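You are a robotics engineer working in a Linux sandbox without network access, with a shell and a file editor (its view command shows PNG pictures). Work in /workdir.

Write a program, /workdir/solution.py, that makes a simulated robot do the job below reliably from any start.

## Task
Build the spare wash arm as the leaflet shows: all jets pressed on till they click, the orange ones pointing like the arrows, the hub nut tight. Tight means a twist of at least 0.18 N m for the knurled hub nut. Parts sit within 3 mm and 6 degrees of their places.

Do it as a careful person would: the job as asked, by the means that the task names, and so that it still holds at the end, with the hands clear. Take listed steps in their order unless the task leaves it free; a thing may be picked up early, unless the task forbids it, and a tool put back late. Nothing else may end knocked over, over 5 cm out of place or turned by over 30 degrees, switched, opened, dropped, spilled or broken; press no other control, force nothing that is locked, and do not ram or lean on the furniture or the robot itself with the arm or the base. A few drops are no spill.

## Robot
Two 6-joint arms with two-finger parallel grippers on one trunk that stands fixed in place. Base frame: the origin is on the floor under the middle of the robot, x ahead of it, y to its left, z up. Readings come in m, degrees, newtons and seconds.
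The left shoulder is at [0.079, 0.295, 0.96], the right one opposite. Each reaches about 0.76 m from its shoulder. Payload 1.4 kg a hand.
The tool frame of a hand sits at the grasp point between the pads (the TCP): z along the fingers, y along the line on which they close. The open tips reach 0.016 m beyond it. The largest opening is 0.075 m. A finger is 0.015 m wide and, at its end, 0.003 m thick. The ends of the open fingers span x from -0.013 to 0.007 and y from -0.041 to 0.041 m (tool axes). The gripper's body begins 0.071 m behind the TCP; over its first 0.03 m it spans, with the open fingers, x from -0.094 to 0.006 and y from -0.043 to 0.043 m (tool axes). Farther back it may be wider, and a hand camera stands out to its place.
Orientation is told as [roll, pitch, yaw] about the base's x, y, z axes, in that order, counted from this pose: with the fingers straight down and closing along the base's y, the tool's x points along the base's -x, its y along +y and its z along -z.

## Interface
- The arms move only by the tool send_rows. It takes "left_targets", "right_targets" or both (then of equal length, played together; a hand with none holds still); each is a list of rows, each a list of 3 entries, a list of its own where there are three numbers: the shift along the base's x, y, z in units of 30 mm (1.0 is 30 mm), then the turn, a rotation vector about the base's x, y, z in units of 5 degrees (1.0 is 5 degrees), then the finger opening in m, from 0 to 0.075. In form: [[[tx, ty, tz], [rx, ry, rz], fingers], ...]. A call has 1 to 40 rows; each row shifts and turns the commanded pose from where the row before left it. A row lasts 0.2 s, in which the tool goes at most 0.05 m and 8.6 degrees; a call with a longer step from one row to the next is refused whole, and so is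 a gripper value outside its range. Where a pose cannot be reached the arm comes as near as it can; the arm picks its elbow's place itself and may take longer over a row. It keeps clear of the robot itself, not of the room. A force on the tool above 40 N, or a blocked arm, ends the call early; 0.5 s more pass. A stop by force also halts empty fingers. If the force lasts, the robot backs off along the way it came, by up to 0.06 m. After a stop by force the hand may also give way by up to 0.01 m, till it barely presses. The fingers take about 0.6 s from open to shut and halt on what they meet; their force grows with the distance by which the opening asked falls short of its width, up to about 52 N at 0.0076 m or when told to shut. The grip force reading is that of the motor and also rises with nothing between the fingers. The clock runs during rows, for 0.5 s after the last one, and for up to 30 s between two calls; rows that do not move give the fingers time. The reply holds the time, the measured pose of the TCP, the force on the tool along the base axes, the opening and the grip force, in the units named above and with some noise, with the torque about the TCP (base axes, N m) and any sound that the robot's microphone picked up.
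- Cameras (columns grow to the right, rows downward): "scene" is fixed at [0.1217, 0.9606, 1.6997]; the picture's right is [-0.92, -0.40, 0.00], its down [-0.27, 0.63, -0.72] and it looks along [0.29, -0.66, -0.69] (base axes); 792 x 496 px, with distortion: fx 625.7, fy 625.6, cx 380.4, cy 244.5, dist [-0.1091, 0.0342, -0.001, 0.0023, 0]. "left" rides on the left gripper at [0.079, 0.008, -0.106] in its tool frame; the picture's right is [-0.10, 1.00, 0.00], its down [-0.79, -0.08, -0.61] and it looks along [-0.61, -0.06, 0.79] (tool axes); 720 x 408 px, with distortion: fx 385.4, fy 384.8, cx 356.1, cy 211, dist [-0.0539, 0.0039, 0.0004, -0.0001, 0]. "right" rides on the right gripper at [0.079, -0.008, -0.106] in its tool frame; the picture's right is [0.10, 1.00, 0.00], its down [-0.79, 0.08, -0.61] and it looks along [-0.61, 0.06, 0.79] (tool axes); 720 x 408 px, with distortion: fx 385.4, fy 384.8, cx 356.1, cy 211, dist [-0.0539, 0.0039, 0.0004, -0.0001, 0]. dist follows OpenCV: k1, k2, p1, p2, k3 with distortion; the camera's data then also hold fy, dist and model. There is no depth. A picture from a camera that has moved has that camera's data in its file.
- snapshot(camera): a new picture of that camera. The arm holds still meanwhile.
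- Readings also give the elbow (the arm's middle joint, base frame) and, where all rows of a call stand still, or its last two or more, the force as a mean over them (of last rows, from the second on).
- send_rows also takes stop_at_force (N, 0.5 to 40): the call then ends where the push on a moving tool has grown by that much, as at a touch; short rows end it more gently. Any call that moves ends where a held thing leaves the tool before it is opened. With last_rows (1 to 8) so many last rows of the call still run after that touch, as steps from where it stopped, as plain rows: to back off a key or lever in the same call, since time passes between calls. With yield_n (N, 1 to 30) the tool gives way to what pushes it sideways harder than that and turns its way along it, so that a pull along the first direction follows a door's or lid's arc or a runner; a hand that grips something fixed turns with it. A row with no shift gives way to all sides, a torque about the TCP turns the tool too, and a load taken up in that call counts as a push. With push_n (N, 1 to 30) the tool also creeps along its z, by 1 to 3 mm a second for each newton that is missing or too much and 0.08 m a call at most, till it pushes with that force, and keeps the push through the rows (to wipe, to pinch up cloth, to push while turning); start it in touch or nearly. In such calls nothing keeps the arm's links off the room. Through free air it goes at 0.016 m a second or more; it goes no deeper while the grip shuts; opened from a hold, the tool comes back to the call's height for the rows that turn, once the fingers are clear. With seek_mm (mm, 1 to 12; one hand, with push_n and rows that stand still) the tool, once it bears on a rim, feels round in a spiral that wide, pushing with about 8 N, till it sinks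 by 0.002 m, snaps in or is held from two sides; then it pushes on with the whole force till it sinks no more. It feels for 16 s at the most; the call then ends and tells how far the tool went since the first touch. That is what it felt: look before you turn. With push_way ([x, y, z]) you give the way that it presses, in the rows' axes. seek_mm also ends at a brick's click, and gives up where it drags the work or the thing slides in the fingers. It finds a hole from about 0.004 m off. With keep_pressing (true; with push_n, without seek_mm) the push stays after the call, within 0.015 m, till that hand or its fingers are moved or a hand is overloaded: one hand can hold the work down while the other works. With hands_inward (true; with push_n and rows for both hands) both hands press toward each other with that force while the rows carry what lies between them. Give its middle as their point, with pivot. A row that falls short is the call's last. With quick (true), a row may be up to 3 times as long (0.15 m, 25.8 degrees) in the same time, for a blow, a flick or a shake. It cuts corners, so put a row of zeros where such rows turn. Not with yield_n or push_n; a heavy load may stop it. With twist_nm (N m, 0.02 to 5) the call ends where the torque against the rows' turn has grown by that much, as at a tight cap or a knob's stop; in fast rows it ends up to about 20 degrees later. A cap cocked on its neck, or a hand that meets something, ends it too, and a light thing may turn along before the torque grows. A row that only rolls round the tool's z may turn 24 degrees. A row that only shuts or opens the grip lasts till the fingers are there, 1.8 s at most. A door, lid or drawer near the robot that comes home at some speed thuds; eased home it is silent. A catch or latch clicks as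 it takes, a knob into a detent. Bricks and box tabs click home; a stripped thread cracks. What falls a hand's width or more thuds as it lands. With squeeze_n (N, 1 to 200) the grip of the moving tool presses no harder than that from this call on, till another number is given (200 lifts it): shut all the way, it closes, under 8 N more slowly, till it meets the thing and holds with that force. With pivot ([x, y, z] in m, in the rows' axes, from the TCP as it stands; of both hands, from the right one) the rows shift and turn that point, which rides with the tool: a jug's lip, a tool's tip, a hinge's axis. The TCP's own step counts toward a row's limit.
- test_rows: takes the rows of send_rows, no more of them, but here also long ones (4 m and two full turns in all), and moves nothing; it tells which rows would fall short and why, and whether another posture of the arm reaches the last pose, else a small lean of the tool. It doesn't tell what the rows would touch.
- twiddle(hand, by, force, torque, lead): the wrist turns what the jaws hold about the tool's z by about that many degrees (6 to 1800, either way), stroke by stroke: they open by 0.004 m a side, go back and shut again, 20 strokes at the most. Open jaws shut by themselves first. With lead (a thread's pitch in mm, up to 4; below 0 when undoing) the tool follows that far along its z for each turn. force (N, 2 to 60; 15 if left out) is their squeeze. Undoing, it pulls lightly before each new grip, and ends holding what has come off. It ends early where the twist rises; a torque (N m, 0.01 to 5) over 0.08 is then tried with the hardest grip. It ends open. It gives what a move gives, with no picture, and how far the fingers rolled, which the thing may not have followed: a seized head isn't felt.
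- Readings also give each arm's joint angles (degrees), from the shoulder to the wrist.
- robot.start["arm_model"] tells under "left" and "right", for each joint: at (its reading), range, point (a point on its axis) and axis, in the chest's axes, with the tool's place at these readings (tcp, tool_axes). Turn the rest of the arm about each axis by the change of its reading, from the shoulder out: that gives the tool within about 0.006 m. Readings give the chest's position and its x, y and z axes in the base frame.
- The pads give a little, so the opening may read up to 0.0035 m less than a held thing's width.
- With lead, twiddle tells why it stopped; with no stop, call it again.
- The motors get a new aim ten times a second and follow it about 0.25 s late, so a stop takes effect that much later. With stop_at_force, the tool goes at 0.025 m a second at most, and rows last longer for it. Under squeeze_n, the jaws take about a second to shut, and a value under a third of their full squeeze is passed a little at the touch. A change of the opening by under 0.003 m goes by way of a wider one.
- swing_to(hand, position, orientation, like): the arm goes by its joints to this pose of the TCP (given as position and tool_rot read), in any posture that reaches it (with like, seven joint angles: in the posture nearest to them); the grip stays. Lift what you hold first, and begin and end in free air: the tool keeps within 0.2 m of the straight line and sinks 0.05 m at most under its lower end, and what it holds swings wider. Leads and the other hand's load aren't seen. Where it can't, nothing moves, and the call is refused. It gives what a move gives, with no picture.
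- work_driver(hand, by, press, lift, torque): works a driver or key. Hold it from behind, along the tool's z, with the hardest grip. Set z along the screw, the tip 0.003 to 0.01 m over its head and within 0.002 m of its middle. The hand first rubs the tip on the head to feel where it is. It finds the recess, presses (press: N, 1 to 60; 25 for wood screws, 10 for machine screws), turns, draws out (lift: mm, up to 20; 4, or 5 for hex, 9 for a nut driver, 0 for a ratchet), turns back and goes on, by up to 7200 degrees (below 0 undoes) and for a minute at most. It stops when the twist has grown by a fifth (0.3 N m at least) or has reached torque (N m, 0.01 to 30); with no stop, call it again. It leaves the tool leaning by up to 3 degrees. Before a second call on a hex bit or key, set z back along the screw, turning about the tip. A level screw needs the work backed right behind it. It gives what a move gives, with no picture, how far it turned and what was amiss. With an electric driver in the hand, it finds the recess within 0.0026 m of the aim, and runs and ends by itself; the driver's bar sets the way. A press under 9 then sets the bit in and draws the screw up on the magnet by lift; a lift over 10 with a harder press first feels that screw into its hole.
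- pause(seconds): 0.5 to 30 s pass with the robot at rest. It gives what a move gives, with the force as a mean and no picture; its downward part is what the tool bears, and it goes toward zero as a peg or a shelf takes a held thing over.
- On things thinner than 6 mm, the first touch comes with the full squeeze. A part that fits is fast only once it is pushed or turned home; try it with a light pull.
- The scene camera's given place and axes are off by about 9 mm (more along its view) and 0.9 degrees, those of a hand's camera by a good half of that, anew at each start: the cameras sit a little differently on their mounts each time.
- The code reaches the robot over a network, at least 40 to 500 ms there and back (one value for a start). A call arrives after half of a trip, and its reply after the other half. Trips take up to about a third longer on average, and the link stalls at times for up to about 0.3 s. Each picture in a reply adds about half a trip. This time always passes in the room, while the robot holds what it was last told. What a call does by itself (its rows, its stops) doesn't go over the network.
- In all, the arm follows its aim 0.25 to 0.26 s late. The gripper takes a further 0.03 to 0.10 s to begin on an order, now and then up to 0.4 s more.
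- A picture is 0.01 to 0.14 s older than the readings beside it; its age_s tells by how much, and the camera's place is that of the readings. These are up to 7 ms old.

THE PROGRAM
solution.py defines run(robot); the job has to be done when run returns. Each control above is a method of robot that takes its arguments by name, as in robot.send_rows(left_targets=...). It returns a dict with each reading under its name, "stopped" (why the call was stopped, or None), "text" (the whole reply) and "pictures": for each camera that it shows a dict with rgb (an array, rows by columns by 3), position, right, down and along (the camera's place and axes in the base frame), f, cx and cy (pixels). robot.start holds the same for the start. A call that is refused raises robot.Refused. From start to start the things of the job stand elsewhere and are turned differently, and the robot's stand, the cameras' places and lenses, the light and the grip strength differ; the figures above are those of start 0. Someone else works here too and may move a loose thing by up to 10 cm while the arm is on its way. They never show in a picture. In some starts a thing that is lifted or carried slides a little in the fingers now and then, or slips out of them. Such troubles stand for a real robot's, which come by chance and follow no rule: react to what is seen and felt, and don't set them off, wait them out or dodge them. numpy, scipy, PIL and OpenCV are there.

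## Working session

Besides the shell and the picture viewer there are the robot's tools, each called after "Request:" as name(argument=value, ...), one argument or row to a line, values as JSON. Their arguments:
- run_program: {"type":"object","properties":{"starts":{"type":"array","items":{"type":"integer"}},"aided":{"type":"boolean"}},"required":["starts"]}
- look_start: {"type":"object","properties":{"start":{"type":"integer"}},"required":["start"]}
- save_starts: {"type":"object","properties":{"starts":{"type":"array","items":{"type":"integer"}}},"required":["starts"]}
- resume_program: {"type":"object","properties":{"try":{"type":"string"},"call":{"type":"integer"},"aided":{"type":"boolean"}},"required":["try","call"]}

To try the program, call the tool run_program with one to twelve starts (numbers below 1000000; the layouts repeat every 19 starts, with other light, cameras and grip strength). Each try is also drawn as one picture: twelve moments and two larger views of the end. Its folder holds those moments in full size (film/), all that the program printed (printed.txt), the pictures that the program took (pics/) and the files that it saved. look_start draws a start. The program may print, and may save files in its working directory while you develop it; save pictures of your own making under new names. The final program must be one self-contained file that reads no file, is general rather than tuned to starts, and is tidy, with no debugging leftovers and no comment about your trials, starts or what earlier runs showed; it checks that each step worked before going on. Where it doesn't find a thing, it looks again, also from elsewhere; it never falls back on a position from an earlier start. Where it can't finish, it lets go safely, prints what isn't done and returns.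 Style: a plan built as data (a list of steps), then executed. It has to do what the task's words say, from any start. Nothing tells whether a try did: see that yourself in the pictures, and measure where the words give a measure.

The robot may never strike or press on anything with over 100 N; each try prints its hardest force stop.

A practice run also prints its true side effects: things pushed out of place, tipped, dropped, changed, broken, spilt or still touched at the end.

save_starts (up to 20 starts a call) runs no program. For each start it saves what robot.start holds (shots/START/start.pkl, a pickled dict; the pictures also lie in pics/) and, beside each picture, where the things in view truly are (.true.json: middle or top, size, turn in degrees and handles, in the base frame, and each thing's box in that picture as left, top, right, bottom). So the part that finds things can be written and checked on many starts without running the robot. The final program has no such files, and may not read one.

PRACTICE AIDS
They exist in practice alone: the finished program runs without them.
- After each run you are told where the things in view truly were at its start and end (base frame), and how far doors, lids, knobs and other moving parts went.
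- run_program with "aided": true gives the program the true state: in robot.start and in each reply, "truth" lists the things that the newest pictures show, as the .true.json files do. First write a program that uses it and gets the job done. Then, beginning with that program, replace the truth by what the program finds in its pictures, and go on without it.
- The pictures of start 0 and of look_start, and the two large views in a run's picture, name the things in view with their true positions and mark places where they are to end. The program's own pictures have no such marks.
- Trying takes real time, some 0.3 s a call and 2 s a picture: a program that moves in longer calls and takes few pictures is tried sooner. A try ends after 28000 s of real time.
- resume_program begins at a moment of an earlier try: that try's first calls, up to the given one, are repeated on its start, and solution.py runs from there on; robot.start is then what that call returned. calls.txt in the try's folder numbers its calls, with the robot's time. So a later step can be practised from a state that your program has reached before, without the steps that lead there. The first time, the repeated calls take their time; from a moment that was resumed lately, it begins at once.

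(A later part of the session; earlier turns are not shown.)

View /tmp/a.png

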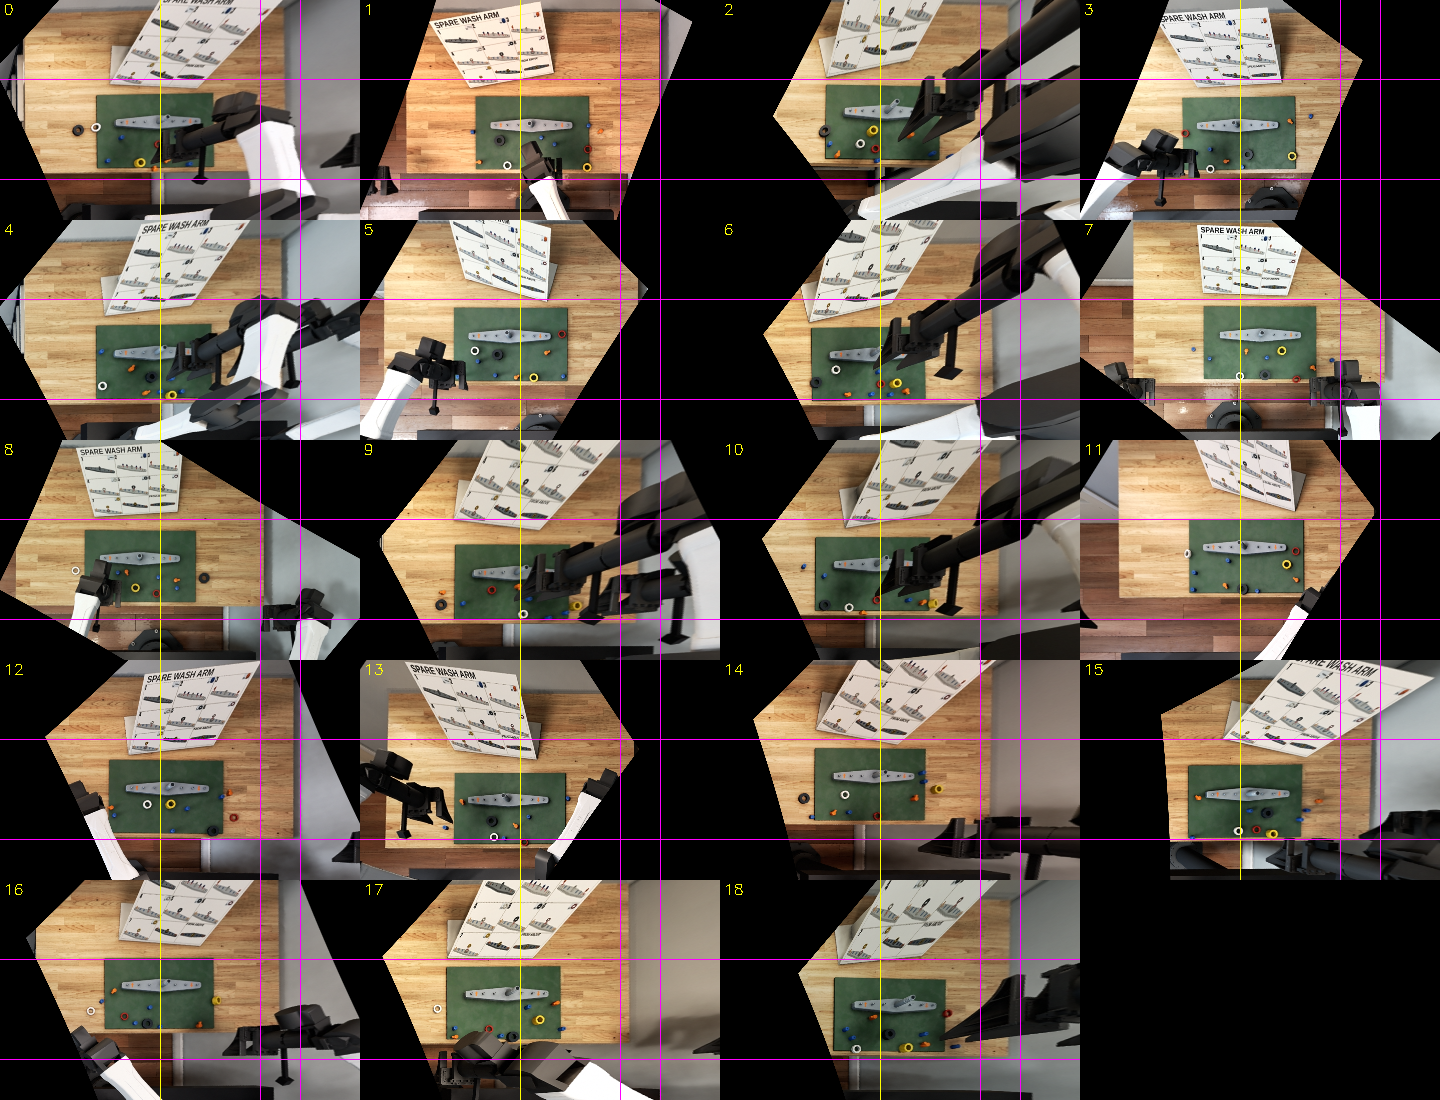

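View /tmp/a.png

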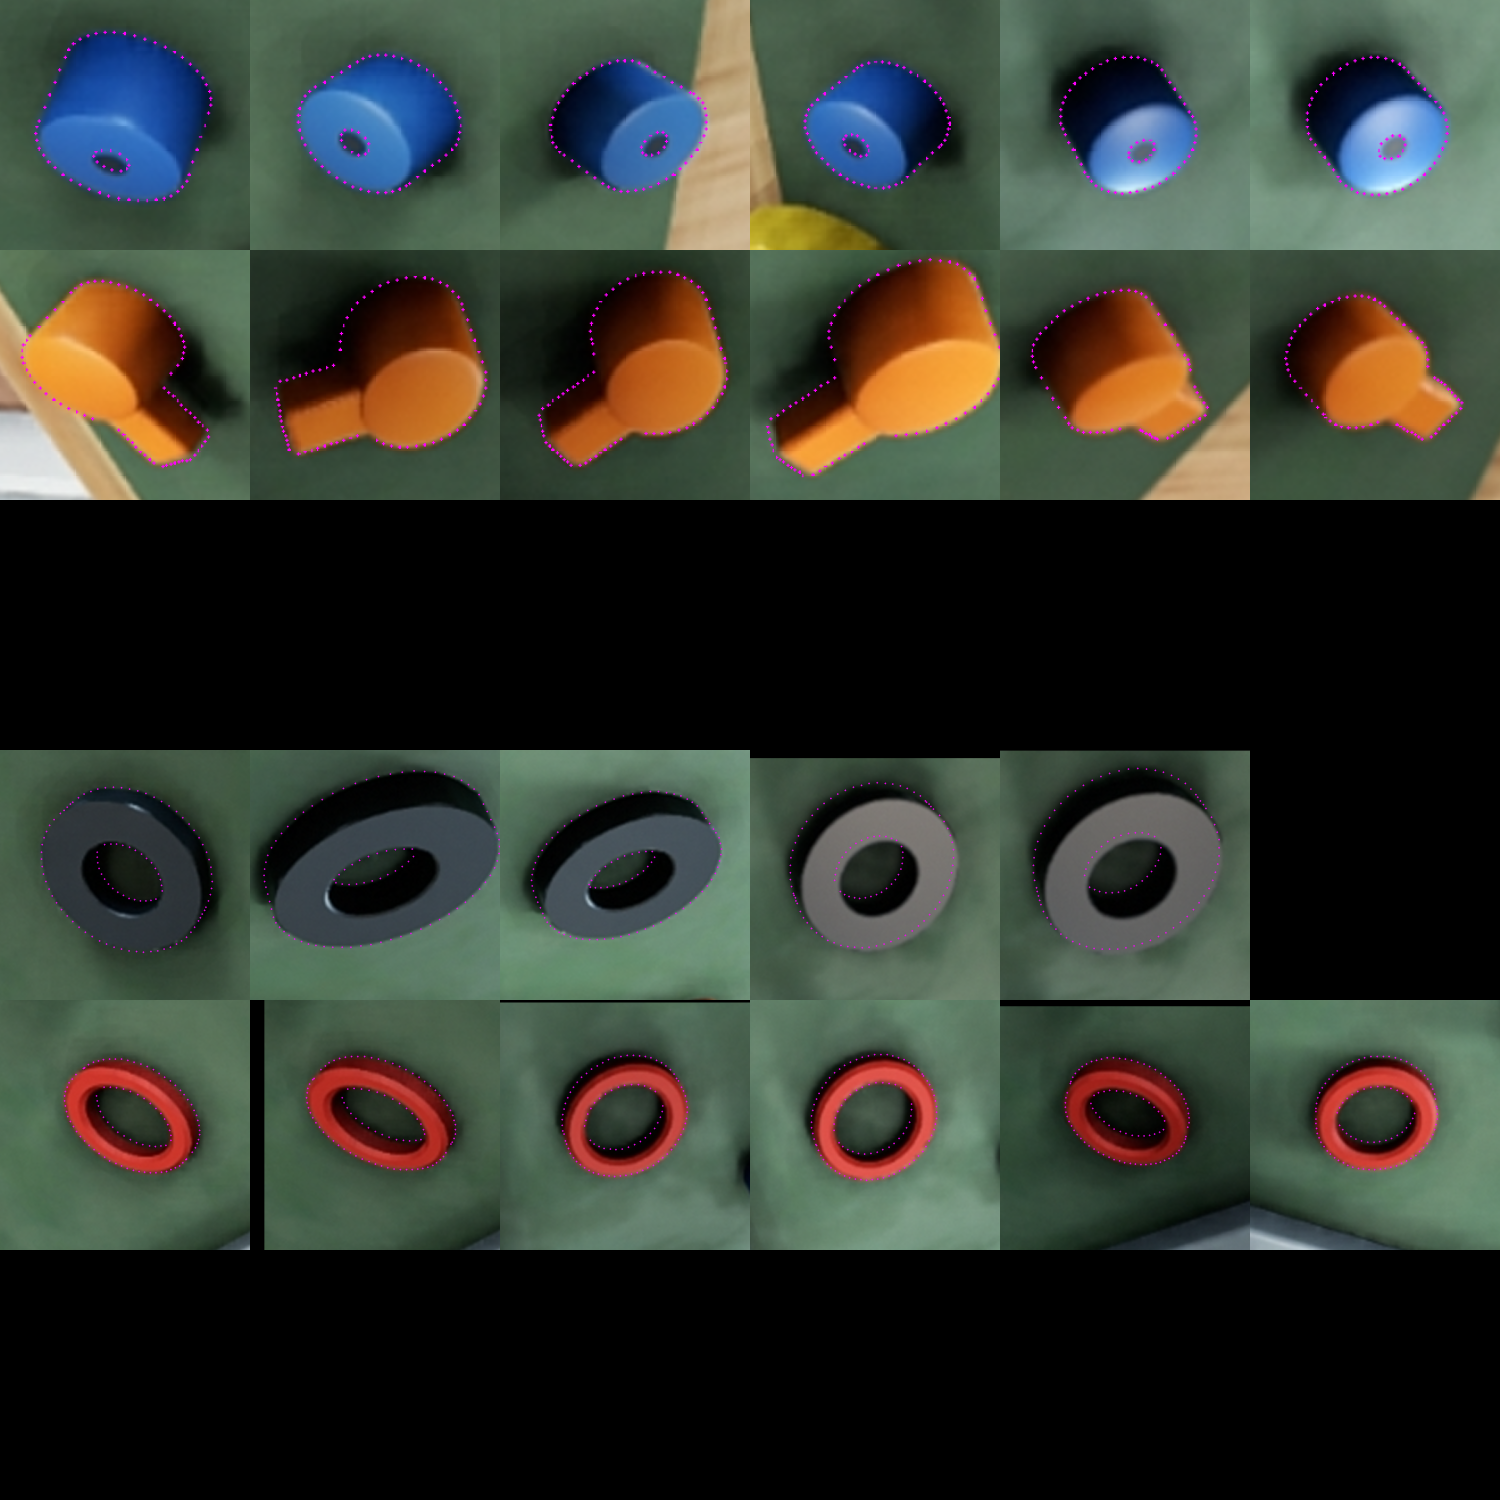

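```bash
cd /workdir; ls -la . dev runs; cat dev/p1_base.py dev/p2_edges.py
```

```text
.:
total 32
drwxr-xr-x  7 agent agent 4096 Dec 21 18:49 .
drwxr-xr-x 22 root  root  4096 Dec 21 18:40 ..
drwxr-xr-x  3 agent agent 4096 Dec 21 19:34 dev
drwxr-xr-x  2 agent agent 4096 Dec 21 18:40 pics
drwxr-xr-x  7 agent agent 4096 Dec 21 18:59 runs
drwxr-xr-x 21 agent agent 4096 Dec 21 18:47 shots
-rw-r--r--  1 agent agent 1964 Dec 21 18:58 solution.py
drwxr-xr-x  3 agent agent 4096 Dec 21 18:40 start0

dev:
total 112
drwxr-xr-x 3 agent agent  4096 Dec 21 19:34 .
drwxr-xr-x 7 agent agent  4096 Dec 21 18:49 ..
drwxr-xr-x 2 agent agent  4096 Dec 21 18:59 __pycache__
-rw-r--r-- 1 agent agent   421 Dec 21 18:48 geo.py
-rw-r--r-- 1 agent agent  1513 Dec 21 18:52 kin.py
-rw-r--r-- 1 agent agent  2070 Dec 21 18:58 lib.py
-rw-r--r-- 1 agent agent   995 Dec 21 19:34 load.py
-rw-r--r-- 1 agent agent   529 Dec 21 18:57 mont.py
-rw-r--r-- 1 agent agent  2328 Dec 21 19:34 p1_base.py
-rw-r--r-- 1 agent agent 12150 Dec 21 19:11 p2_edges.py
-rw-r--r-- 1 agent agent  6733 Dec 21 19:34 p3_shapes.py
-rw-r--r-- 1 agent agent  2345 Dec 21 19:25 p3_shapes0.py
-rw-r--r-- 1 agent agent  4024 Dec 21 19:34 p4_arm.py
-rw-r--r-- 1 agent agent   685 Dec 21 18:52 t1.py
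-rw-r--r-- 1 agent agent   883 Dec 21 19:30 t10.py
-rw-r--r-- 1 agent agent  2364 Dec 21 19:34 t11.py
-rw-r--r-- 1 agent agent   912 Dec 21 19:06 t2.py
-rw-r--r-- 1 agent agent  1024 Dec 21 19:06 t3.py
-rw-r--r-- 1 agent agent   768 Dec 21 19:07 t4.py
-rw-r--r-- 1 agent agent  1779 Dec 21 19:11 t5.py
-rw-r--r-- 1 agent agent  2226 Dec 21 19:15 t6.py
-rw-r--r-- 1 agent agent  1840 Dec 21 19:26 t7.py
-rw-r--r-- 1 agent agent  1258 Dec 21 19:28 t8.py
-rw-r--r-- 1 agent agent  3386 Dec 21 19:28 t9.py
-rw-r--r-- 1 agent agent  3902 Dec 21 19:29 t9b.py

runs:
total 28
drwxr-xr-x 7 agent agent 4096 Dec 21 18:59 .
drwxr-xr-x 7 agent agent 4096 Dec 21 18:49 ..
drwxr-xr-x 4 agent agent 4096 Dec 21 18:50 002_start0
drwxr-xr-x 4 agent agent 4096 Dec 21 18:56 003_start4
drwxr-xr-x 4 agent agent 4096 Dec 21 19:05 004_start15
drwxr-xr-x 4 agent agent 4096 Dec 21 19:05 004_start4
drwxr-xr-x 4 agent agent 4096 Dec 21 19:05 004_start9
from collections import namedtuple
from functools import lru_cache, partial

import cv2
import numpy as np

UP = np.array([0.0, 0.0, 1.0])


# ---------------------------------------------------------------- poses (4 x 4, metres, radians)

def rot(vector):
    return cv2.Rodrigues(np.asarray(vector, float))[0]


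def rot_vector(matrix):
    axis = np.array([matrix[2, 1] - matrix[1, 2], matrix[0, 2] - matrix[2, 0], matrix[1, 0] - matrix[0, 1]]) / 2
    sine, cosine = np.linalg.norm(axis), (np.trace(matrix) - 1) / 2
    if sine < 1e-9:
        return axis if cosine > 0 else cv2.Rodrigues(np.ascontiguousarray(matrix))[0].ravel()
    return axis / sine * np.arctan2(sine, cosine)


def pose(position=(0, 0, 0), matrix=None):
    result = np.eye(4)
    result[:3, 3] = position
    if matrix is not None:
        result[:3, :3] = matrix
    return result


def flat_pose(x, y, z, yaw):
    return pose((x, y, z), rot((0, 0, yaw)))


def inv(frame):
    return pose(-frame[:3, :3].T @ frame[:3, 3], frame[:3, :3].T)


def apply(frame, points):
    return np.asarray(points, float) @ frame[:3, :3].T + frame[:3, 3]


def nudge(step):
    """The pose for six numbers: a shift and a rotation vector."""
    return pose(step[:3], rot(step[3:]))


def gap(a, b):
    """The six numbers with a @ nudge(gap) == b."""
    between = inv(a) @ b
    return np.r_[between[:3, 3], rot_vector(between[:3, :3])]


def carry_spread(frame):
    """Maps a small step told in the outer axes of a frame to the same step in its own axes."""
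    back = inv(frame)
    result = np.zeros((6, 6))
    result[:3, :3] = result[3:, 3:] = back[:3, :3]
    result[:3, 3:] = np.cross(back[:3, 3], back[:3, :3].T).T
    return result


def shifted(frame, shift):
    return pose(frame[:3, 3] + shift, frame[:3, :3])


def yaw_of(frame):
    return np.arctan2(frame[1, 0], frame[0, 0])


def lean_of(frame):
    return np.arccos(np.clip(frame[2, 2], -1, 1))


def wrap(angle):
    return (angle + np.pi) % (2 * np.pi) - np.pi


def unit(vectors):
    return vectors / np.maximum(np.linalg.norm(vectors, axis=-1, keepdims=True), 1e-12)


def spread(shift, turn_degrees):
    """A covariance from standard deviations in metres and degrees (one number, or three, each)."""
    return np.diag(np.r_[np.ones(3) * shift, np.ones(3) * np.radians(turn_degrees)] ** 2)


# ---------------------------------------------------------------- fitting outlines to pictures

# Mixes of red, green and blue that are higher on a thing than on whatever lies around it.
TONES = {
    "blue": (-0.5, -0.5, 1.0), "orange": (1.0, -0.7, -0.7), "red": (1.0, -1.2, 0.0),
    "yellow": (0.4, 0.6, -1.3), "white": (-0.2, 0.1, 1.0), "black": (0.2, -1.5, 0.8),
    "grey": (0.0, -0.6, 1.2), "green": (-1.0, 0.7, 0.0), "dark": (-0.33, -0.34, -0.33),
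}
TONE_NAMES = list(TONES)
TONE_MIX = np.array(list(TONES.values()), np.float32)


def edge(points, outward, tangents, tone, weight=1.0):
    """Outline samples as rows: point, a direction out of the thing, tangent, tone, weight."""
    rows = np.empty((len(points), 11))
    rows[:, :3], rows[:, 3:6], rows[:, 6:9] = points, outward, tangents
    rows[:, 9], rows[:, 10] = TONE_NAMES.index(tone), weight
    return rows


def moved_edges(rows, frame):
    rows = rows.copy()
    rows[:, :3] = apply(frame, rows[:, :3])
    rows[:, 3:6] = rows[:, 3:6] @ frame[:3, :3].T
    rows[:, 6:9] = rows[:, 6:9] @ frame[:3, :3].T
    return rows


def circle(radius, count, x=0.0):
    angles = (np.arange(count) + 0.5) * 2 * np.pi / count
    normals = np.c_[np.cos(angles), np.sin(angles), np.zeros(count)]
    return normals * radius + (x, 0, 0), normals


def polygon(corners, step, margin=0.0):
    """Points and outward normals along the sides of a counter-clockwise polygon."""
    corners = np.c_[corners, np.zeros(len(corners))]
    points, normals = [], []
    for a, b in zip(corners, np.roll(corners, -1, axis=0)):
        length = np.linalg.norm(b - a)
        count = max(1, int(round((length - 2 * margin) / step)))
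        along = margin + (np.arange(count) + 0.5) / count * (length - 2 * margin)
        points.append(a + np.outer(along / length, b - a))
        normals.append(np.tile(np.cross((b - a) / length, UP), (count, 1)))
    return np.vstack(points), np.vstack(normals)


def flat_edges(shape, height, tone, weight=1.0):
    points, normals = shape
    return edge(points + UP * height, normals, np.cross(UP, normals), tone, weight)


def prism_edges(shape, low, high, bevel, eye, tone, weight=1.0):
    """The silhouette of an upright prism with rounded rims, without its upright sides."""
    points, normals = shape
    sight = eye - points - UP * (low + high) / 2
    facing, above = np.sum(sight * normals, axis=1), sight[:, 2]
    outward = unit(normals * np.abs(above)[:, None] - np.outer(facing * np.sign(above), UP))
    rim = np.where(outward[:, 2] > 0, high - bevel, low + bevel)
    rows = edge(points + bevel * (outward - normals) + np.outer(rim, UP), outward, np.cross(UP, normals), tone, weight)
    return rows


def flank_edges(radius, low, high, eye, tone, x=0.0, weight=1.0):
    """The two straight sides of an upright cylinder."""
    sight = eye[:2] - (x, 0)
    distance = np.linalg.norm(sight)
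    if distance < 1.5 * radius:
        return np.empty((0, 11))
    heights = np.linspace(low, high, max(2, int((high - low) / 0.002)))
    rows = []
    for side in (-1, 1):
        angle = np.arctan2(sight[1], sight[0]) + side * np.arccos(radius / distance)
        normal = np.array([np.cos(angle), np.sin(angle), 0])
        rows.append(edge(normal * radius + (x, 0, 0) + np.outer(heights, UP), normal, UP, tone, weight))
    return np.vstack(rows)


def hidden(points, eye, x, radius, low, high):
    """Which points lie behind an upright cylinder, as seen from the eye."""
    ray = eye - points
    ray[:, 2] = np.where(np.abs(ray[:, 2]) < 1e-9, 1e-9, ray[:, 2])
    ends = np.sort(np.c_[low - points[:, 2], high - points[:, 2]] / ray[:, 2:], axis=1)
    first, last = np.maximum(ends[:, 0], 0), np.minimum(ends[:, 1], 1)
    start = points[:, :2] - (x, 0)
    nearest = np.clip(-np.sum(start * ray[:, :2], axis=1) / (np.sum(ray[:, :2] ** 2, axis=1) + 1e-12), first, last)
    return (last > first) & (np.linalg.norm(start + nearest[:, None] * ray[:, :2], axis=1) < radius)


class Picture:
    """A picture with its lens. Points are told in the camera's axes: right, down, along."""

    def __init__(self, data):
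        self.rgb = np.asarray(data["rgb"], np.float32)
        self.size = np.array(self.rgb.shape[1::-1])
        self.focal = np.array([data["f"], data.get("fy", data["f"])], float)
        self.centre = np.array([data["cx"], data["cy"]], float)
        self.dist = np.array(data.get("dist", np.zeros(5)), float)
        axes = np.array([data["right"], data["down"], data["along"]], float).T
        self.told = pose(data["position"], rot(rot_vector(axes)))
        self.camera = self.told
        self.clear = np.ones(self.rgb.shape[:2], np.uint8)
        self.smooth = cv2.GaussianBlur(self.rgb, (0, 0), 0.6)

    def project(self, points):
        x, y = (points[:, :2] / np.maximum(points[:, 2:], 1e-3)).T
        k1, k2, p1, p2 = self.dist[:4]
        r2 = np.minimum(x * x + y * y, 2.0)
        gain = 1 + k1 * r2 + k2 * r2 * r2
        bent = np.c_[x * gain + 2 * p1 * x * y + p2 * (r2 + 2 * x * x), y * gain + p1 * (r2 + 2 * y * y) + 2 * p2 * x * y]
        return np.clip(bent * self.focal + self.centre, -4000, 4000)

    def rays(self, pixels):
        lens = np.array([[self.focal[0], 0, self.centre[0]], [0, self.focal[1], self.centre[1]], [0, 0, 1]])
        flat = cv2.undistortPoints(np.asarray(pixels, float).reshape(-1, 1, 2), lens, self.dist).reshape(-1, 2)
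        return np.c_[flat, np.ones(len(flat))]

    def shows(self, pixels, border=3):
        inside = np.all((pixels >= border) & (pixels <= self.size - 1 - border), axis=1)
        column, row = np.clip(np.rint(pixels), 0, self.size - 1).astype(int).T
        return inside & (self.clear[row, column] > 0)

    def colours(self, pixels):
        pixels = np.asarray(pixels, np.float32)
        flat = pixels.reshape(len(pixels), -1, 2)
        found = cv2.remap(self.smooth, flat[..., 0], flat[..., 1], cv2.INTER_LINEAR, borderMode=cv2.BORDER_REPLICATE)
        return found.reshape(pixels.shape[:-1] + (3,))

    def outline(self, model, place, everything=False):
        """A model's samples at a place (in the camera's axes), with their pixels and outward normals."""
        rows = model(inv(place)[:3, 3])
        seen = moved_edges(rows, place)
        pixels = self.project(seen[:, :3])
        along = self.project(seen[:, :3] + 1e-4 * seen[:, 6:9]) - pixels
        normals = unit(along[:, ::-1] * (1, -1))
        normals *= np.sign(np.sum(normals * (self.project(seen[:, :3] + 1e-4 * seen[:, 3:6]) - pixels), axis=1))[:, None]
        keep = (seen[:, 2] > 0.03) & (everything | self.shows(pixels))
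        return rows[keep], pixels[keep], normals[keep]

    def steps(self, rows, pixels, normals, reach):
        """How steeply each sample's tone falls along its normal, every half pixel."""
        offsets = np.arange(-2 * reach - 2, 2 * reach + 3) / 2
        line = pixels[:, None] + offsets[None, :, None] * normals[:, None]
        beside = normals[:, None, ::-1] * (1, -1)
        colours = sum(self.colours(line + k * beside) for k in (-1, 0, 1)) / 3
        tone = np.einsum("nkc,nc->nk", colours, TONE_MIX[rows[:, 9].astype(int)])
        return offsets[1:-1], tone[:, :-2] - tone[:, 2:]

    def find_edges(self, rows, pixels, normals, reach):
        """For each sample the offset of the likeliest edge near it, and that edge's steepness."""
        offsets, steep = self.steps(rows, pixels, normals, reach)
        middle = steep[:, 1:-1]
        peaks = (middle >= steep[:, :-2]) & (middle > steep[:, 2:]) & (middle > 2)
        liking = np.where(peaks, np.sqrt(np.abs(middle)) * np.exp(-0.7 * (offsets[1:-1] / reach) ** 2), 0)
        best, each = liking.argmax(axis=1) + 1, np.arange(len(rows))
        a, b, c = (steep[each, best + k] for k in (-1, 0, 1))
        fine = np.clip(0.25 * (a - c) / np.minimum(a - 2 * b + c, -1e-6), -0.25, 0.25)
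        return offsets[best] + fine, np.where(peaks.any(axis=1), b, 0)

    def pixel_slopes(self, rows, normals, place):
        """How far each sample moves along its normal for a small step of the model."""
        seen = apply(place, rows[:, :3])
        base = self.project(seen)
        slope = np.stack([np.sum((self.project(seen + 1e-5 * axis) - base) * normals, axis=1) / 1e-5
                          for axis in place[:3, :3].T], axis=1)
        return np.c_[slope, np.cross(rows[:, :3], slope)]


class Fit:
    """A model's place in the camera's axes, what the picture tells of it, and how well it matched."""

    def __init__(self, place, information=np.zeros((6, 6)), support=0.0, count=0, strain=0.0):
        self.place, self.information, self.support, self.count, self.strain = place, information, support, count, strain


def fit_outline(picture, model, place, expected, covariance, reaches=(6, 4, 3, 2, 2)):
    """Draws a model onto the picture's edges, held to the expected place by its covariance."""
    stiffness = np.linalg.inv(covariance)
    for reach in reaches:
        rows, pixels, normals = picture.outline(model, place)
        if len(rows) < 8:
            return Fit(place)
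        offsets, steep = picture.find_edges(rows, pixels, normals, reach)
        slopes = picture.pixel_slopes(rows, normals, place)
        trust = rows[:, 10] * np.clip(steep / 12, 0, 1)
        pull, step = gap(expected, place), np.zeros(6)
        for scale in (0.8, 0.5, 0.35, 0.3):
            weights = trust / (1 + ((offsets - slopes @ step) / (scale * reach)) ** 2) ** 2
            information = slopes.T @ (slopes * weights[:, None])
            step = np.linalg.solve(information + stiffness, slopes.T @ (weights * offsets) - stiffness @ pull)
        place = place @ nudge(step)
    matched = np.clip(steep / 6, 0, 1) * np.exp(-(offsets - slopes @ step) ** 2 / 1.5)
    pull = gap(expected, place)
    return Fit(place, information, np.average(matched, weights=rows[:, 10]), len(rows), np.sqrt(pull @ stiffness @ pull))


def slide_outline(picture, model, places, reach, shrink=2):
    """Slides each place's outline over the picture; gives the best match of each, best first."""
    small = cv2.resize(picture.smooth, None, fx=1 / shrink, fy=1 / shrink, interpolation=cv2.INTER_AREA)
    clear = cv2.resize(picture.clear, small.shape[1::-1], interpolation=cv2.INTER_NEAREST)
    span, maps, found = int(np.ceil(reach / shrink)), {}, []

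    def response(tone, sector):
        if tone not in maps:
            mix = small @ TONE_MIX[tone]
            slope = [-cv2.Sobel(mix, cv2.CV_32F, *order) / 8 for order in ((1, 0), (0, 1))]
            length = np.hypot(*slope) + 1e-6
            maps[tone] = slope[0] / length, slope[1] / length, clear * length ** 2 / (length ** 2 + 30), {}
        across, down, strength, sectors = maps[tone]
        if sector not in sectors:
            angle = sector * np.pi / 8
            agree = np.clip(across * np.cos(angle) + down * np.sin(angle), 0, 1) ** 6 * strength
            sectors[sector] = np.pad(cv2.GaussianBlur(agree.astype(np.float32), (0, 0), 0.8), 2 * span + 1)
        return sectors[sector]

    for place in places:
        rows, pixels, normals = picture.outline(model, place, everything=True)
        cells = np.rint((pixels + 0.5) / shrink - 0.5).astype(int) + span + 1
        keep = np.flatnonzero(np.all((cells >= 0) & (cells <= np.array(small.shape[1::-1]) + 2 * span), axis=1))
        if len(keep) < 8:
            continue
        stride = len(keep) // 260 + 1
        sectors = np.rint(np.arctan2(normals[:, 1], normals[:, 0]) * 8 / np.pi).astype(int) % 16
        total = np.zeros((2 * span + 1,) * 2, np.float32)
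        for i in keep[::stride]:
            column, row = cells[i]
            total += rows[i, 10] * response(int(rows[i, 9]), sectors[i])[row:row + 2 * span + 1, column:column + 2 * span + 1]
        _, score, _, best = cv2.minMaxLoc(total)
        middle = np.median(np.clip(pixels[keep], 0, picture.size), axis=0)
        was, now = unit(picture.rays([middle, middle + (np.array(best) - span) * shrink]))
        found.append((score * stride, pose(matrix=rot(np.cross(was, now))) @ place))
    return [place for _, place in sorted(found, key=lambda item: -item[0])]
```

```bash
cd /workdir; cat dev/p3_shapes.py dev/p4_arm.py dev/load.py dev/mont.py; cat solution.py
```

```text
# ---------------------------------------------------------------- the things and their outlines

# Each kind of loose part: outer radius, height, radius of its bore, rounding of its rims, tone.
Kind = namedtuple("Kind", "name radius height bore bevel tone")
ROUND_JET = Kind("round jet", 0.0095, 0.016, 0.0, 0.0012, "blue")
DRIVE_JET = Kind("drive jet", 0.0095, 0.016, 0.0, 0.0012, "orange")
SLIP_RING = Kind("slip ring", 0.020, 0.008, 0.0125, 0.0005, "white")
COLLAR = Kind("bearing collar", 0.026, 0.012, 0.0125, 0.0005, "black")
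SEAL = Kind("hub seal", 0.0185, 0.008, 0.0125, 0.0015, "red")
NUT = Kind("hub nut", 0.0206, 0.016, 0.0125, 0.0005, "yellow")
JET_DOT, JET_SOCKET = 0.0022, 0.0055
NOZZLE_LOW, NOZZLE_HIGH = np.array([0.006, -0.0045, 0.008]), np.array([0.0205, 0.0045, 0.015])

# The wash arm's own axes: x along it, z up, the origin under its hub.
DECK, PEG_TOP, HUB_TOP = 0.016, 0.024, 0.060
PEG_RADIUS, HUB_RADIUS = 0.005, 0.012
INNER_PEGS, OUTER_PEGS, ARROW_X = (-0.118, -0.065, 0.065, 0.118), (-0.175, 0.175), 0.149
WASH_CORNERS = [(0.2, -0.015), (0.2, 0.015), (0, 0.033), (-0.2, 0.015), (-0.2, -0.015), (0, -0.033)]
ARROW = np.array([(3.0, -11.2), (3.0, 1.7), (7.5, 1.7), (0, 12.1), (-7.5, 1.7), (-3.0, 1.7), (-3.0, -11.2)]) / 1000

# The board's own axes: x along it, the origin in the middle of its top.
BOARD_HALF, BOARD_THICKNESS, USUAL_BOARD_TOP = np.array([0.28, 0.18]), 0.008, 0.748

# A finger in the tool's axes, y counted outward from its pad: the outer front edge, then the pad's rim.
FINGER_OUTER = np.array([(5.4, 3.1, 16), (6.6, 7.3, -12.8), (6.6, 18.6, -40), (7, 27, -58)]) / 1000
FINGER_PAD = np.array([(5.4, 0.4, 16), (-6, 0.4, 16), (-20, 0.4, 0), (-37, 0.4, -28), (-58, 0.4, -58)]) / 1000
TIP, WIDEST = 0.016, 0.075

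WASH_OUTLINE = polygon(WASH_CORNERS, 0.004, margin=0.008)
BOARD_OUTLINE = polygon(BOARD_HALF * [(1, -1), (1, 1), (-1, 1), (-1, -1)], 0.008, margin=0.004)
NOZZLE_OUTLINE = polygon([(NOZZLE_LOW[0], NOZZLE_LOW[1]), (NOZZLE_HIGH[0], NOZZLE_LOW[1]),
                          (NOZZLE_HIGH[0], NOZZLE_HIGH[1]), (NOZZLE_LOW[0], NOZZLE_HIGH[1])], 0.001, margin=0.0007)


def finger_points(points, side, opening):
    return points * (1, side, 1) + (0, side * opening / 2, 0)


def finger_edges(opening):
    rows = []
    for side in (-1, 1):
        outer, pad = finger_points(FINGER_OUTER, side, opening), finger_points(FINGER_PAD, side, opening)
        lines = [(a, b, (0, side, 0)) for a, b in zip(outer[:2], outer[1:3])]
        lines += [(a, b, (0, -side, 0)) for a, b in zip(pad[:3], pad[1:4])]
        for a, b, outward in lines:
            share = np.linspace(0, 1, int(np.linalg.norm(b - a) / 0.0018) + 2)[1:-1]
            rows.append(edge(a + np.outer(share, b - a), outward, unit(b - a), "dark"))
        rows.append(edge(pad[0] + np.outer((0.4, 0.5, 0.6), outer[0] - pad[0]), UP, (0, 1, 0), "dark", 3))
    return np.vstack(rows)


def crosses_nozzle(points, eye):
    ray = eye - points
    ends = (np.array([NOZZLE_LOW - 0.0006, NOZZLE_HIGH + 0.0006])[:, None] - points) / np.where(np.abs(ray) < 1e-9, 1e-9, ray)
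    return ends.min(axis=0).max(axis=1) < ends.max(axis=0).min(axis=1)


def nozzle_edges(eye):
    rows = [prism_edges(NOZZLE_OUTLINE, NOZZLE_LOW[2], NOZZLE_HIGH[2], 0.0007, eye, "orange")]
    for side in (-1, 1):
        corner = np.array([NOZZLE_HIGH[0], side * NOZZLE_HIGH[1], 0])
        if (eye[0] > corner[0]) != (side * eye[1] > NOZZLE_HIGH[1]):
            heights = np.linspace(NOZZLE_LOW[2] + 0.001, NOZZLE_HIGH[2] - 0.001, 5)
            rows.append(edge(corner - (0.0003, side * 0.0003, 0) + np.outer(heights, UP), (1, side, 0), UP, "orange"))
    rows = np.vstack(rows)
    behind = rows[:, :3] + 0.05 * unit(rows[:, :3] - eye)
    return rows[~hidden(behind, eye, 0, DRIVE_JET.radius + 0.0006, -0.0006, DRIVE_JET.height + 0.0006)]


def bore_edges(kind, eye):
    """The rims of a ring's bore, as far as they stand against what is seen through it."""
    points, normals = circle(kind.bore, 40)
    rows = prism_edges((points, -normals), 0, kind.height, kind.bevel / 2, eye, kind.tone)
    ray = eye - rows[:, :3]
    other_end = np.where(rows[:, 2] > kind.height / 2, 0, kind.height)
    crossing = rows[:, :2] + ray[:, :2] * ((other_end - rows[:, 2]) / np.where(ray[:, 2] == 0, 1e-9, ray[:, 2]))[:, None]
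    rows[(rows[:, 2] > kind.height / 2) != (eye[2] > 0), 10] = 0.3
    return rows[np.linalg.norm(crossing, axis=1) < kind.bore - 0.0005]


def part_edges(kind, eye):
    """A part's outline in its own axes: z up, the origin in the middle of its foot, a nozzle along x."""
    shape = circle(kind.radius, 64 if kind.bore else 44)
    rows = np.vstack([prism_edges(shape, 0, kind.height, kind.bevel, eye, kind.tone),
                      flank_edges(kind.radius, 0.002, kind.height - 0.002, eye, kind.tone)])
    if kind.bore:
        return np.vstack([rows, bore_edges(kind, eye)])
    if kind is DRIVE_JET:
        rows = np.vstack([rows[~crosses_nozzle(rows[:, :3], eye)], nozzle_edges(eye)])
    rise = unit(eye - UP * kind.height / 2)[2]
    if rise > 0.3 and kind is ROUND_JET:
        rows = np.vstack([rows, flat_edges(circle(JET_DOT, 12), kind.height, "dark")])
    if rise < -0.3:
        rows = np.vstack([rows, flat_edges(circle(JET_SOCKET, 16), 0, "dark")])
    return rows


def board_edges(eye):
    return prism_edges(BOARD_OUTLINE, -BOARD_THICKNESS, 0, 0.0005, eye, "green")


def arrow_heading(x, sense):
    """The way that the arrow near x points, as a yaw in the wash arm's axes."""
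    return -np.sign(x) * sense * np.pi / 2


def wash_edges(eye, sense, mounted):
    """The wash arm's outline with the parts on it, given as (kind, pose in the wash arm's axes)."""
    rows = [prism_edges(WASH_OUTLINE, 0, DECK, 0.003, eye, "grey"), flat_edges(circle(0.0078, 28), HUB_TOP, "dark")]
    rows += [flat_edges(circle(0.0017, 10, x), PEG_TOP, "dark") for x in INNER_PEGS + OUTER_PEGS]
    for x in (-ARROW_X, ARROW_X):
        arrow = flat_edges(polygon(ARROW, 0.002, margin=0.0008), DECK, "orange")
        rows.append(moved_edges(arrow, flat_pose(x, 0, 0, arrow_heading(x, sense) - np.pi / 2)))
    rows += [moved_edges(part_edges(kind, apply(inv(seat), eye)), seat) for kind, seat in mounted if not kind.bore]
    rows = np.vstack(rows)
    blockers = [(0, HUB_RADIUS, DECK, HUB_TOP)] + [(x, PEG_RADIUS, DECK, PEG_TOP) for x in INNER_PEGS + OUTER_PEGS]
    blockers += [(seat[0, 3], kind.radius, seat[2, 3], seat[2, 3] + kind.height) for kind, seat in mounted]
    lifted = rows[:, :3] + 0.001 * unit(eye - rows[:, :3])
    for x, radius, low, high in blockers:
        keep = ~hidden(lifted, eye, x, radius - 0.0004, low + 0.0004, high - 0.0004)
        rows, lifted = rows[keep], lifted[keep]
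    return rows


# ---------------------------------------------------------------- the arm's geometry

FINGERS_DOWN = np.diag([-1.0, 1.0, -1.0])


def turns(axis, angles):
    """Rotations about one axis, one for each angle."""
    cross = np.cross(np.eye(3), axis)
    angles = np.asarray(angles, float)[..., None, None]
    return np.eye(3) + np.sin(angles) * cross + (1 - np.cos(angles)) * (cross @ cross)


def tool_axes(yaw, tilt):
    """Fingers down, leaned forward about their closing line by tilt, then turned by yaw."""
    return turns(UP, yaw) @ turns((0, -1, 0), tilt) @ FINGERS_DOWN


def read_pose(reply, side):
    roll, pitch, yaw = np.radians(reply[side + "_tool_rot"])
    return pose(reply[side + "_position"], rot((0, 0, yaw)) @ rot((0, pitch, 0)) @ rot((roll, 0, 0)) @ FINGERS_DOWN)


def angle_about(axis, start, end):
    return np.arctan2(np.cross(start, end) @ axis, np.sum(start * end, axis=-1) - (start @ axis) * (end @ axis))


class Linkage:
    """An arm that swivels, bends at three parallel joints, and has a crossed pair of joints at its wrist."""

    def __init__(self, start, side):
        model = start["arm_model"][side]
        chest = np.array(start["chest position"])
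        real = [i for i, axis in enumerate(model["axis"]) if any(axis)]
        self.rest, self.limits = np.radians(model["at"])[real], np.radians(model["range"])[real]
        self.axes, self.points = unit(np.array(model["axis"], float)[real]), np.array(model["point"])[real] + chest
        self.tool = pose(np.array(model["tcp"]) + chest, cv2.Rodrigues(cv2.Rodrigues(np.array(model["tool_axes"]).T)[0])[0])
        self.foot, self.outward = self.points[0], np.cross(self.axes[1], UP)
        self.wrist = self.points[5] + self.axes[5] * ((self.points[4] - self.points[5]) @ self.axes[5])

    def forward(self, joints):
        """The tool's pose, and for each joint the tool's step (in its own axes) per radian."""
        chain, twists = np.eye(4), []
        for axis, point, angle in zip(self.axes, self.points, joints - self.rest):
            now = chain[:3, :3] @ axis
            twists.append(np.r_[np.cross(apply(chain, point), now), now])
            turn = rot(axis * angle)
            chain = chain @ pose(point - turn @ point, turn)
        tool = chain @ self.tool
        return tool, carry_spread(tool) @ np.array(twists).T

    def inverse(self, tools):
        """The joints for tool poses (any number), and how far each posture is from a limit or full stretch."""
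        axes = self.axes
        wrist = tools[..., :3, :3] @ apply(inv(self.tool), self.wrist) + tools[..., :3, 3] - self.foot
        swivel = angle_about(UP, self.outward, wrist)
        whole = turns(UP, -swivel) @ tools[..., :3, :3] @ self.tool[:3, :3].T
        bend = angle_about(axes[1], axes[5], whole @ axes[5])
        whole = turns(axes[1], -bend) @ whole
        sway = angle_about(axes[4], axes[5], whole @ axes[5])
        roll = angle_about(axes[5], axes[4], turns(axes[4], -sway) @ whole @ axes[4])
        shoulder, elbow, knuckle, centre = ((p - self.foot) @ (self.outward + 1j * UP) for p in (*self.points[1:4], self.wrist))
        upper, lower = elbow - shoulder, knuckle - elbow
        span = np.hypot(wrist[..., 0], wrist[..., 1]) + 1j * wrist[..., 2] + (knuckle - centre) * np.exp(-1j * bend) - shoulder
        cosine = (np.abs(span) ** 2 - abs(upper) ** 2 - abs(lower) ** 2) / (2 * abs(upper) * abs(lower))
        fold = np.arccos(np.clip(cosine, -1, 1))
        first = wrap(np.angle(upper) - np.angle(span) + np.angle(abs(upper) + abs(lower) * np.exp(-1j * fold)))
        second = fold + np.angle(lower / upper)
        joints = self.rest + np.stack([swivel * axes[0, 2], first, second, bend - first - second, sway, roll], axis=-1)
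        joints[..., 5] = wrap(joints[..., 5])
        room = np.minimum(joints - self.limits[:, 0], self.limits[:, 1] - joints).min(axis=-1)
        return joints, np.minimum(room, (fold - np.radians(6)) / 2)

    def joints(self, tool):
        return self.inverse(tool)[0]
import glob,pickle,time,sys,os
os.environ['OMP_NUM_THREADS']='1';os.environ['OPENBLAS_NUM_THREADS']='1'
for _f in sorted(glob.glob('/workdir/dev/p[0-9]_*.py')):
    if not _f.endswith('0.py'): exec(compile(open(_f).read(),_f,'exec'))
np.set_printoptions(precision=2,suppress=True,linewidth=200)
def draw(pic,model,place,z=1,im=None,col=(255,0,255)):
    if im is None: im=cv2.resize(np.ascontiguousarray(pic.rgb[...,::-1]).astype(np.uint8),None,fx=z,fy=z,interpolation=cv2.INTER_CUBIC)
    for u in pic.outline(model,place)[1]: cv2.circle(im,tuple(int(round(v)) for v in (u+.5)*z-.5),0 if z<3 else 1,col,-1)
    return im
def crop(im,c,r):
    im=cv2.copyMakeBorder(im,r,r,r,r,cv2.BORDER_CONSTANT); x,y=int(np.clip(c[0],0,im.shape[1]-2*r)),int(np.clip(c[1],0,im.shape[0]-2*r))
    return im[y:y+2*r,x:x+2*r].copy()
def grid(ims,n,out='/tmp/a.png'):
    ims=list(ims)
    while len(ims)%n: ims.append(ims[0]*0)
    cv2.imwrite(out,np.vstack([np.hstack(ims[i:i+n]) for i in range(0,len(ims),n)]))
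import sys,cv2,numpy as np,glob,os
def mont(files,out,cols=2,scale=1.0):
    ims=[]
    for f in files:
        i=cv2.imread(f); i=cv2.resize(i,(int(720*scale),int(408*scale)),interpolation=cv2.INTER_AREA)
        cv2.putText(i,os.path.basename(f)[:-4],(3,14),0,0.5,(0,255,255),1); ims.append(i)
    while len(ims)%cols: ims.append(ims[0]*0)
    cv2.imwrite(out,np.vstack([np.hstack(ims[i:i+cols]) for i in range(0,len(ims),cols)]))
if __name__=='__main__':
    mont(sys.argv[4:],sys.argv[1],int(sys.argv[2]),float(sys.argv[3]))
import sys; sys.path.insert(0,'/workdir/dev')
from lib import *
def run(robot):
    b=Bot(robot); b.quiet=True
    rng=np.random.default_rng(int(robot.start['left_position'][1]*1e4))
    T=robot.start['truth']
    W=np.array([t for t in T if t['name']=='spare wash arm'][0]['centre'])
    for h,sg in(('left',1),('right',-1)):
        o='right' if sg>0 else 'left'
        b.go(o,[0.26,-sg*0.45,0.97],toolR(0,0))
        sh=np.array([0.06,sg*0.3])
        k=0
        while k<16:
            tilt=rng.uniform(-15,30); yaw=rng.uniform(-70,70)-sg*15
            R=toolR(yaw,tilt)
            tgt=W+[0,sg*rng.uniform(-0.02,0.12),0]
            p=tgt-R@np.array([-0.55,0,0.83])*rng.uniform(0.03,0.16)+R@np.array([-0.03,0,0])
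            if p[2]<0.845: continue
            q,e=b.kin[h].ik(p,R)
            if e>2e-4 or q[2]<0.5 or q[3]>1.45 or abs(q[5])>1.9: continue
            b.go(h,p,R,g=0.075); b.snap(h,'cal'); k+=1
        b.go(h,[0.44,sg*0.2,0.86],toolR(0,5))
        for g in (0.075,0.05,0.035,0.019,0.0):
            b.rel(h,[0,0,0],g=g); b.snap(h,'fing')
        b.rel(h,[0,0,0],g=0.075)
        if sg>0:
            for ax in (2,0,1):
                for st in [0.003]*7+[-0.003]*14+[0.003]*7:
                    d=np.zeros(3);d[ax]=st
                    b.rel(h,d,tag='step%d'%ax)
                    if abs(abs(b.cmd[h][0][ax]-[0.44,0.2,0.86][ax])%0.009)<1e-4 or abs(abs(b.cmd[h][0][ax]-[0.44,0.2,0.86][ax])%0.009)>0.0089: b.snap(h,'step%d'%ax)
            for t in T:
                if t['name'] in('green work board','spare wash arm','leaflet'): continue
                c=np.array(t['centre']); v=c[:2]-sh; r=np.hypot(*v)
                if r>0.58: continue
                R=toolR(np.degrees(np.arctan2(v[1],v[0])),max(0,(r-0.45)*230))
                b.go(h,b.cmd[h][0]*[1,1,0]+[0,0,0.86],b.cmd[h][1])
                b.go(h,c+[0,0,0.1],R)
                b.go(h,c+[0,0,0.04],R); b.snap(h,t['name'])
            b.rel(h,[0,0,0.08])
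    b.save()
```

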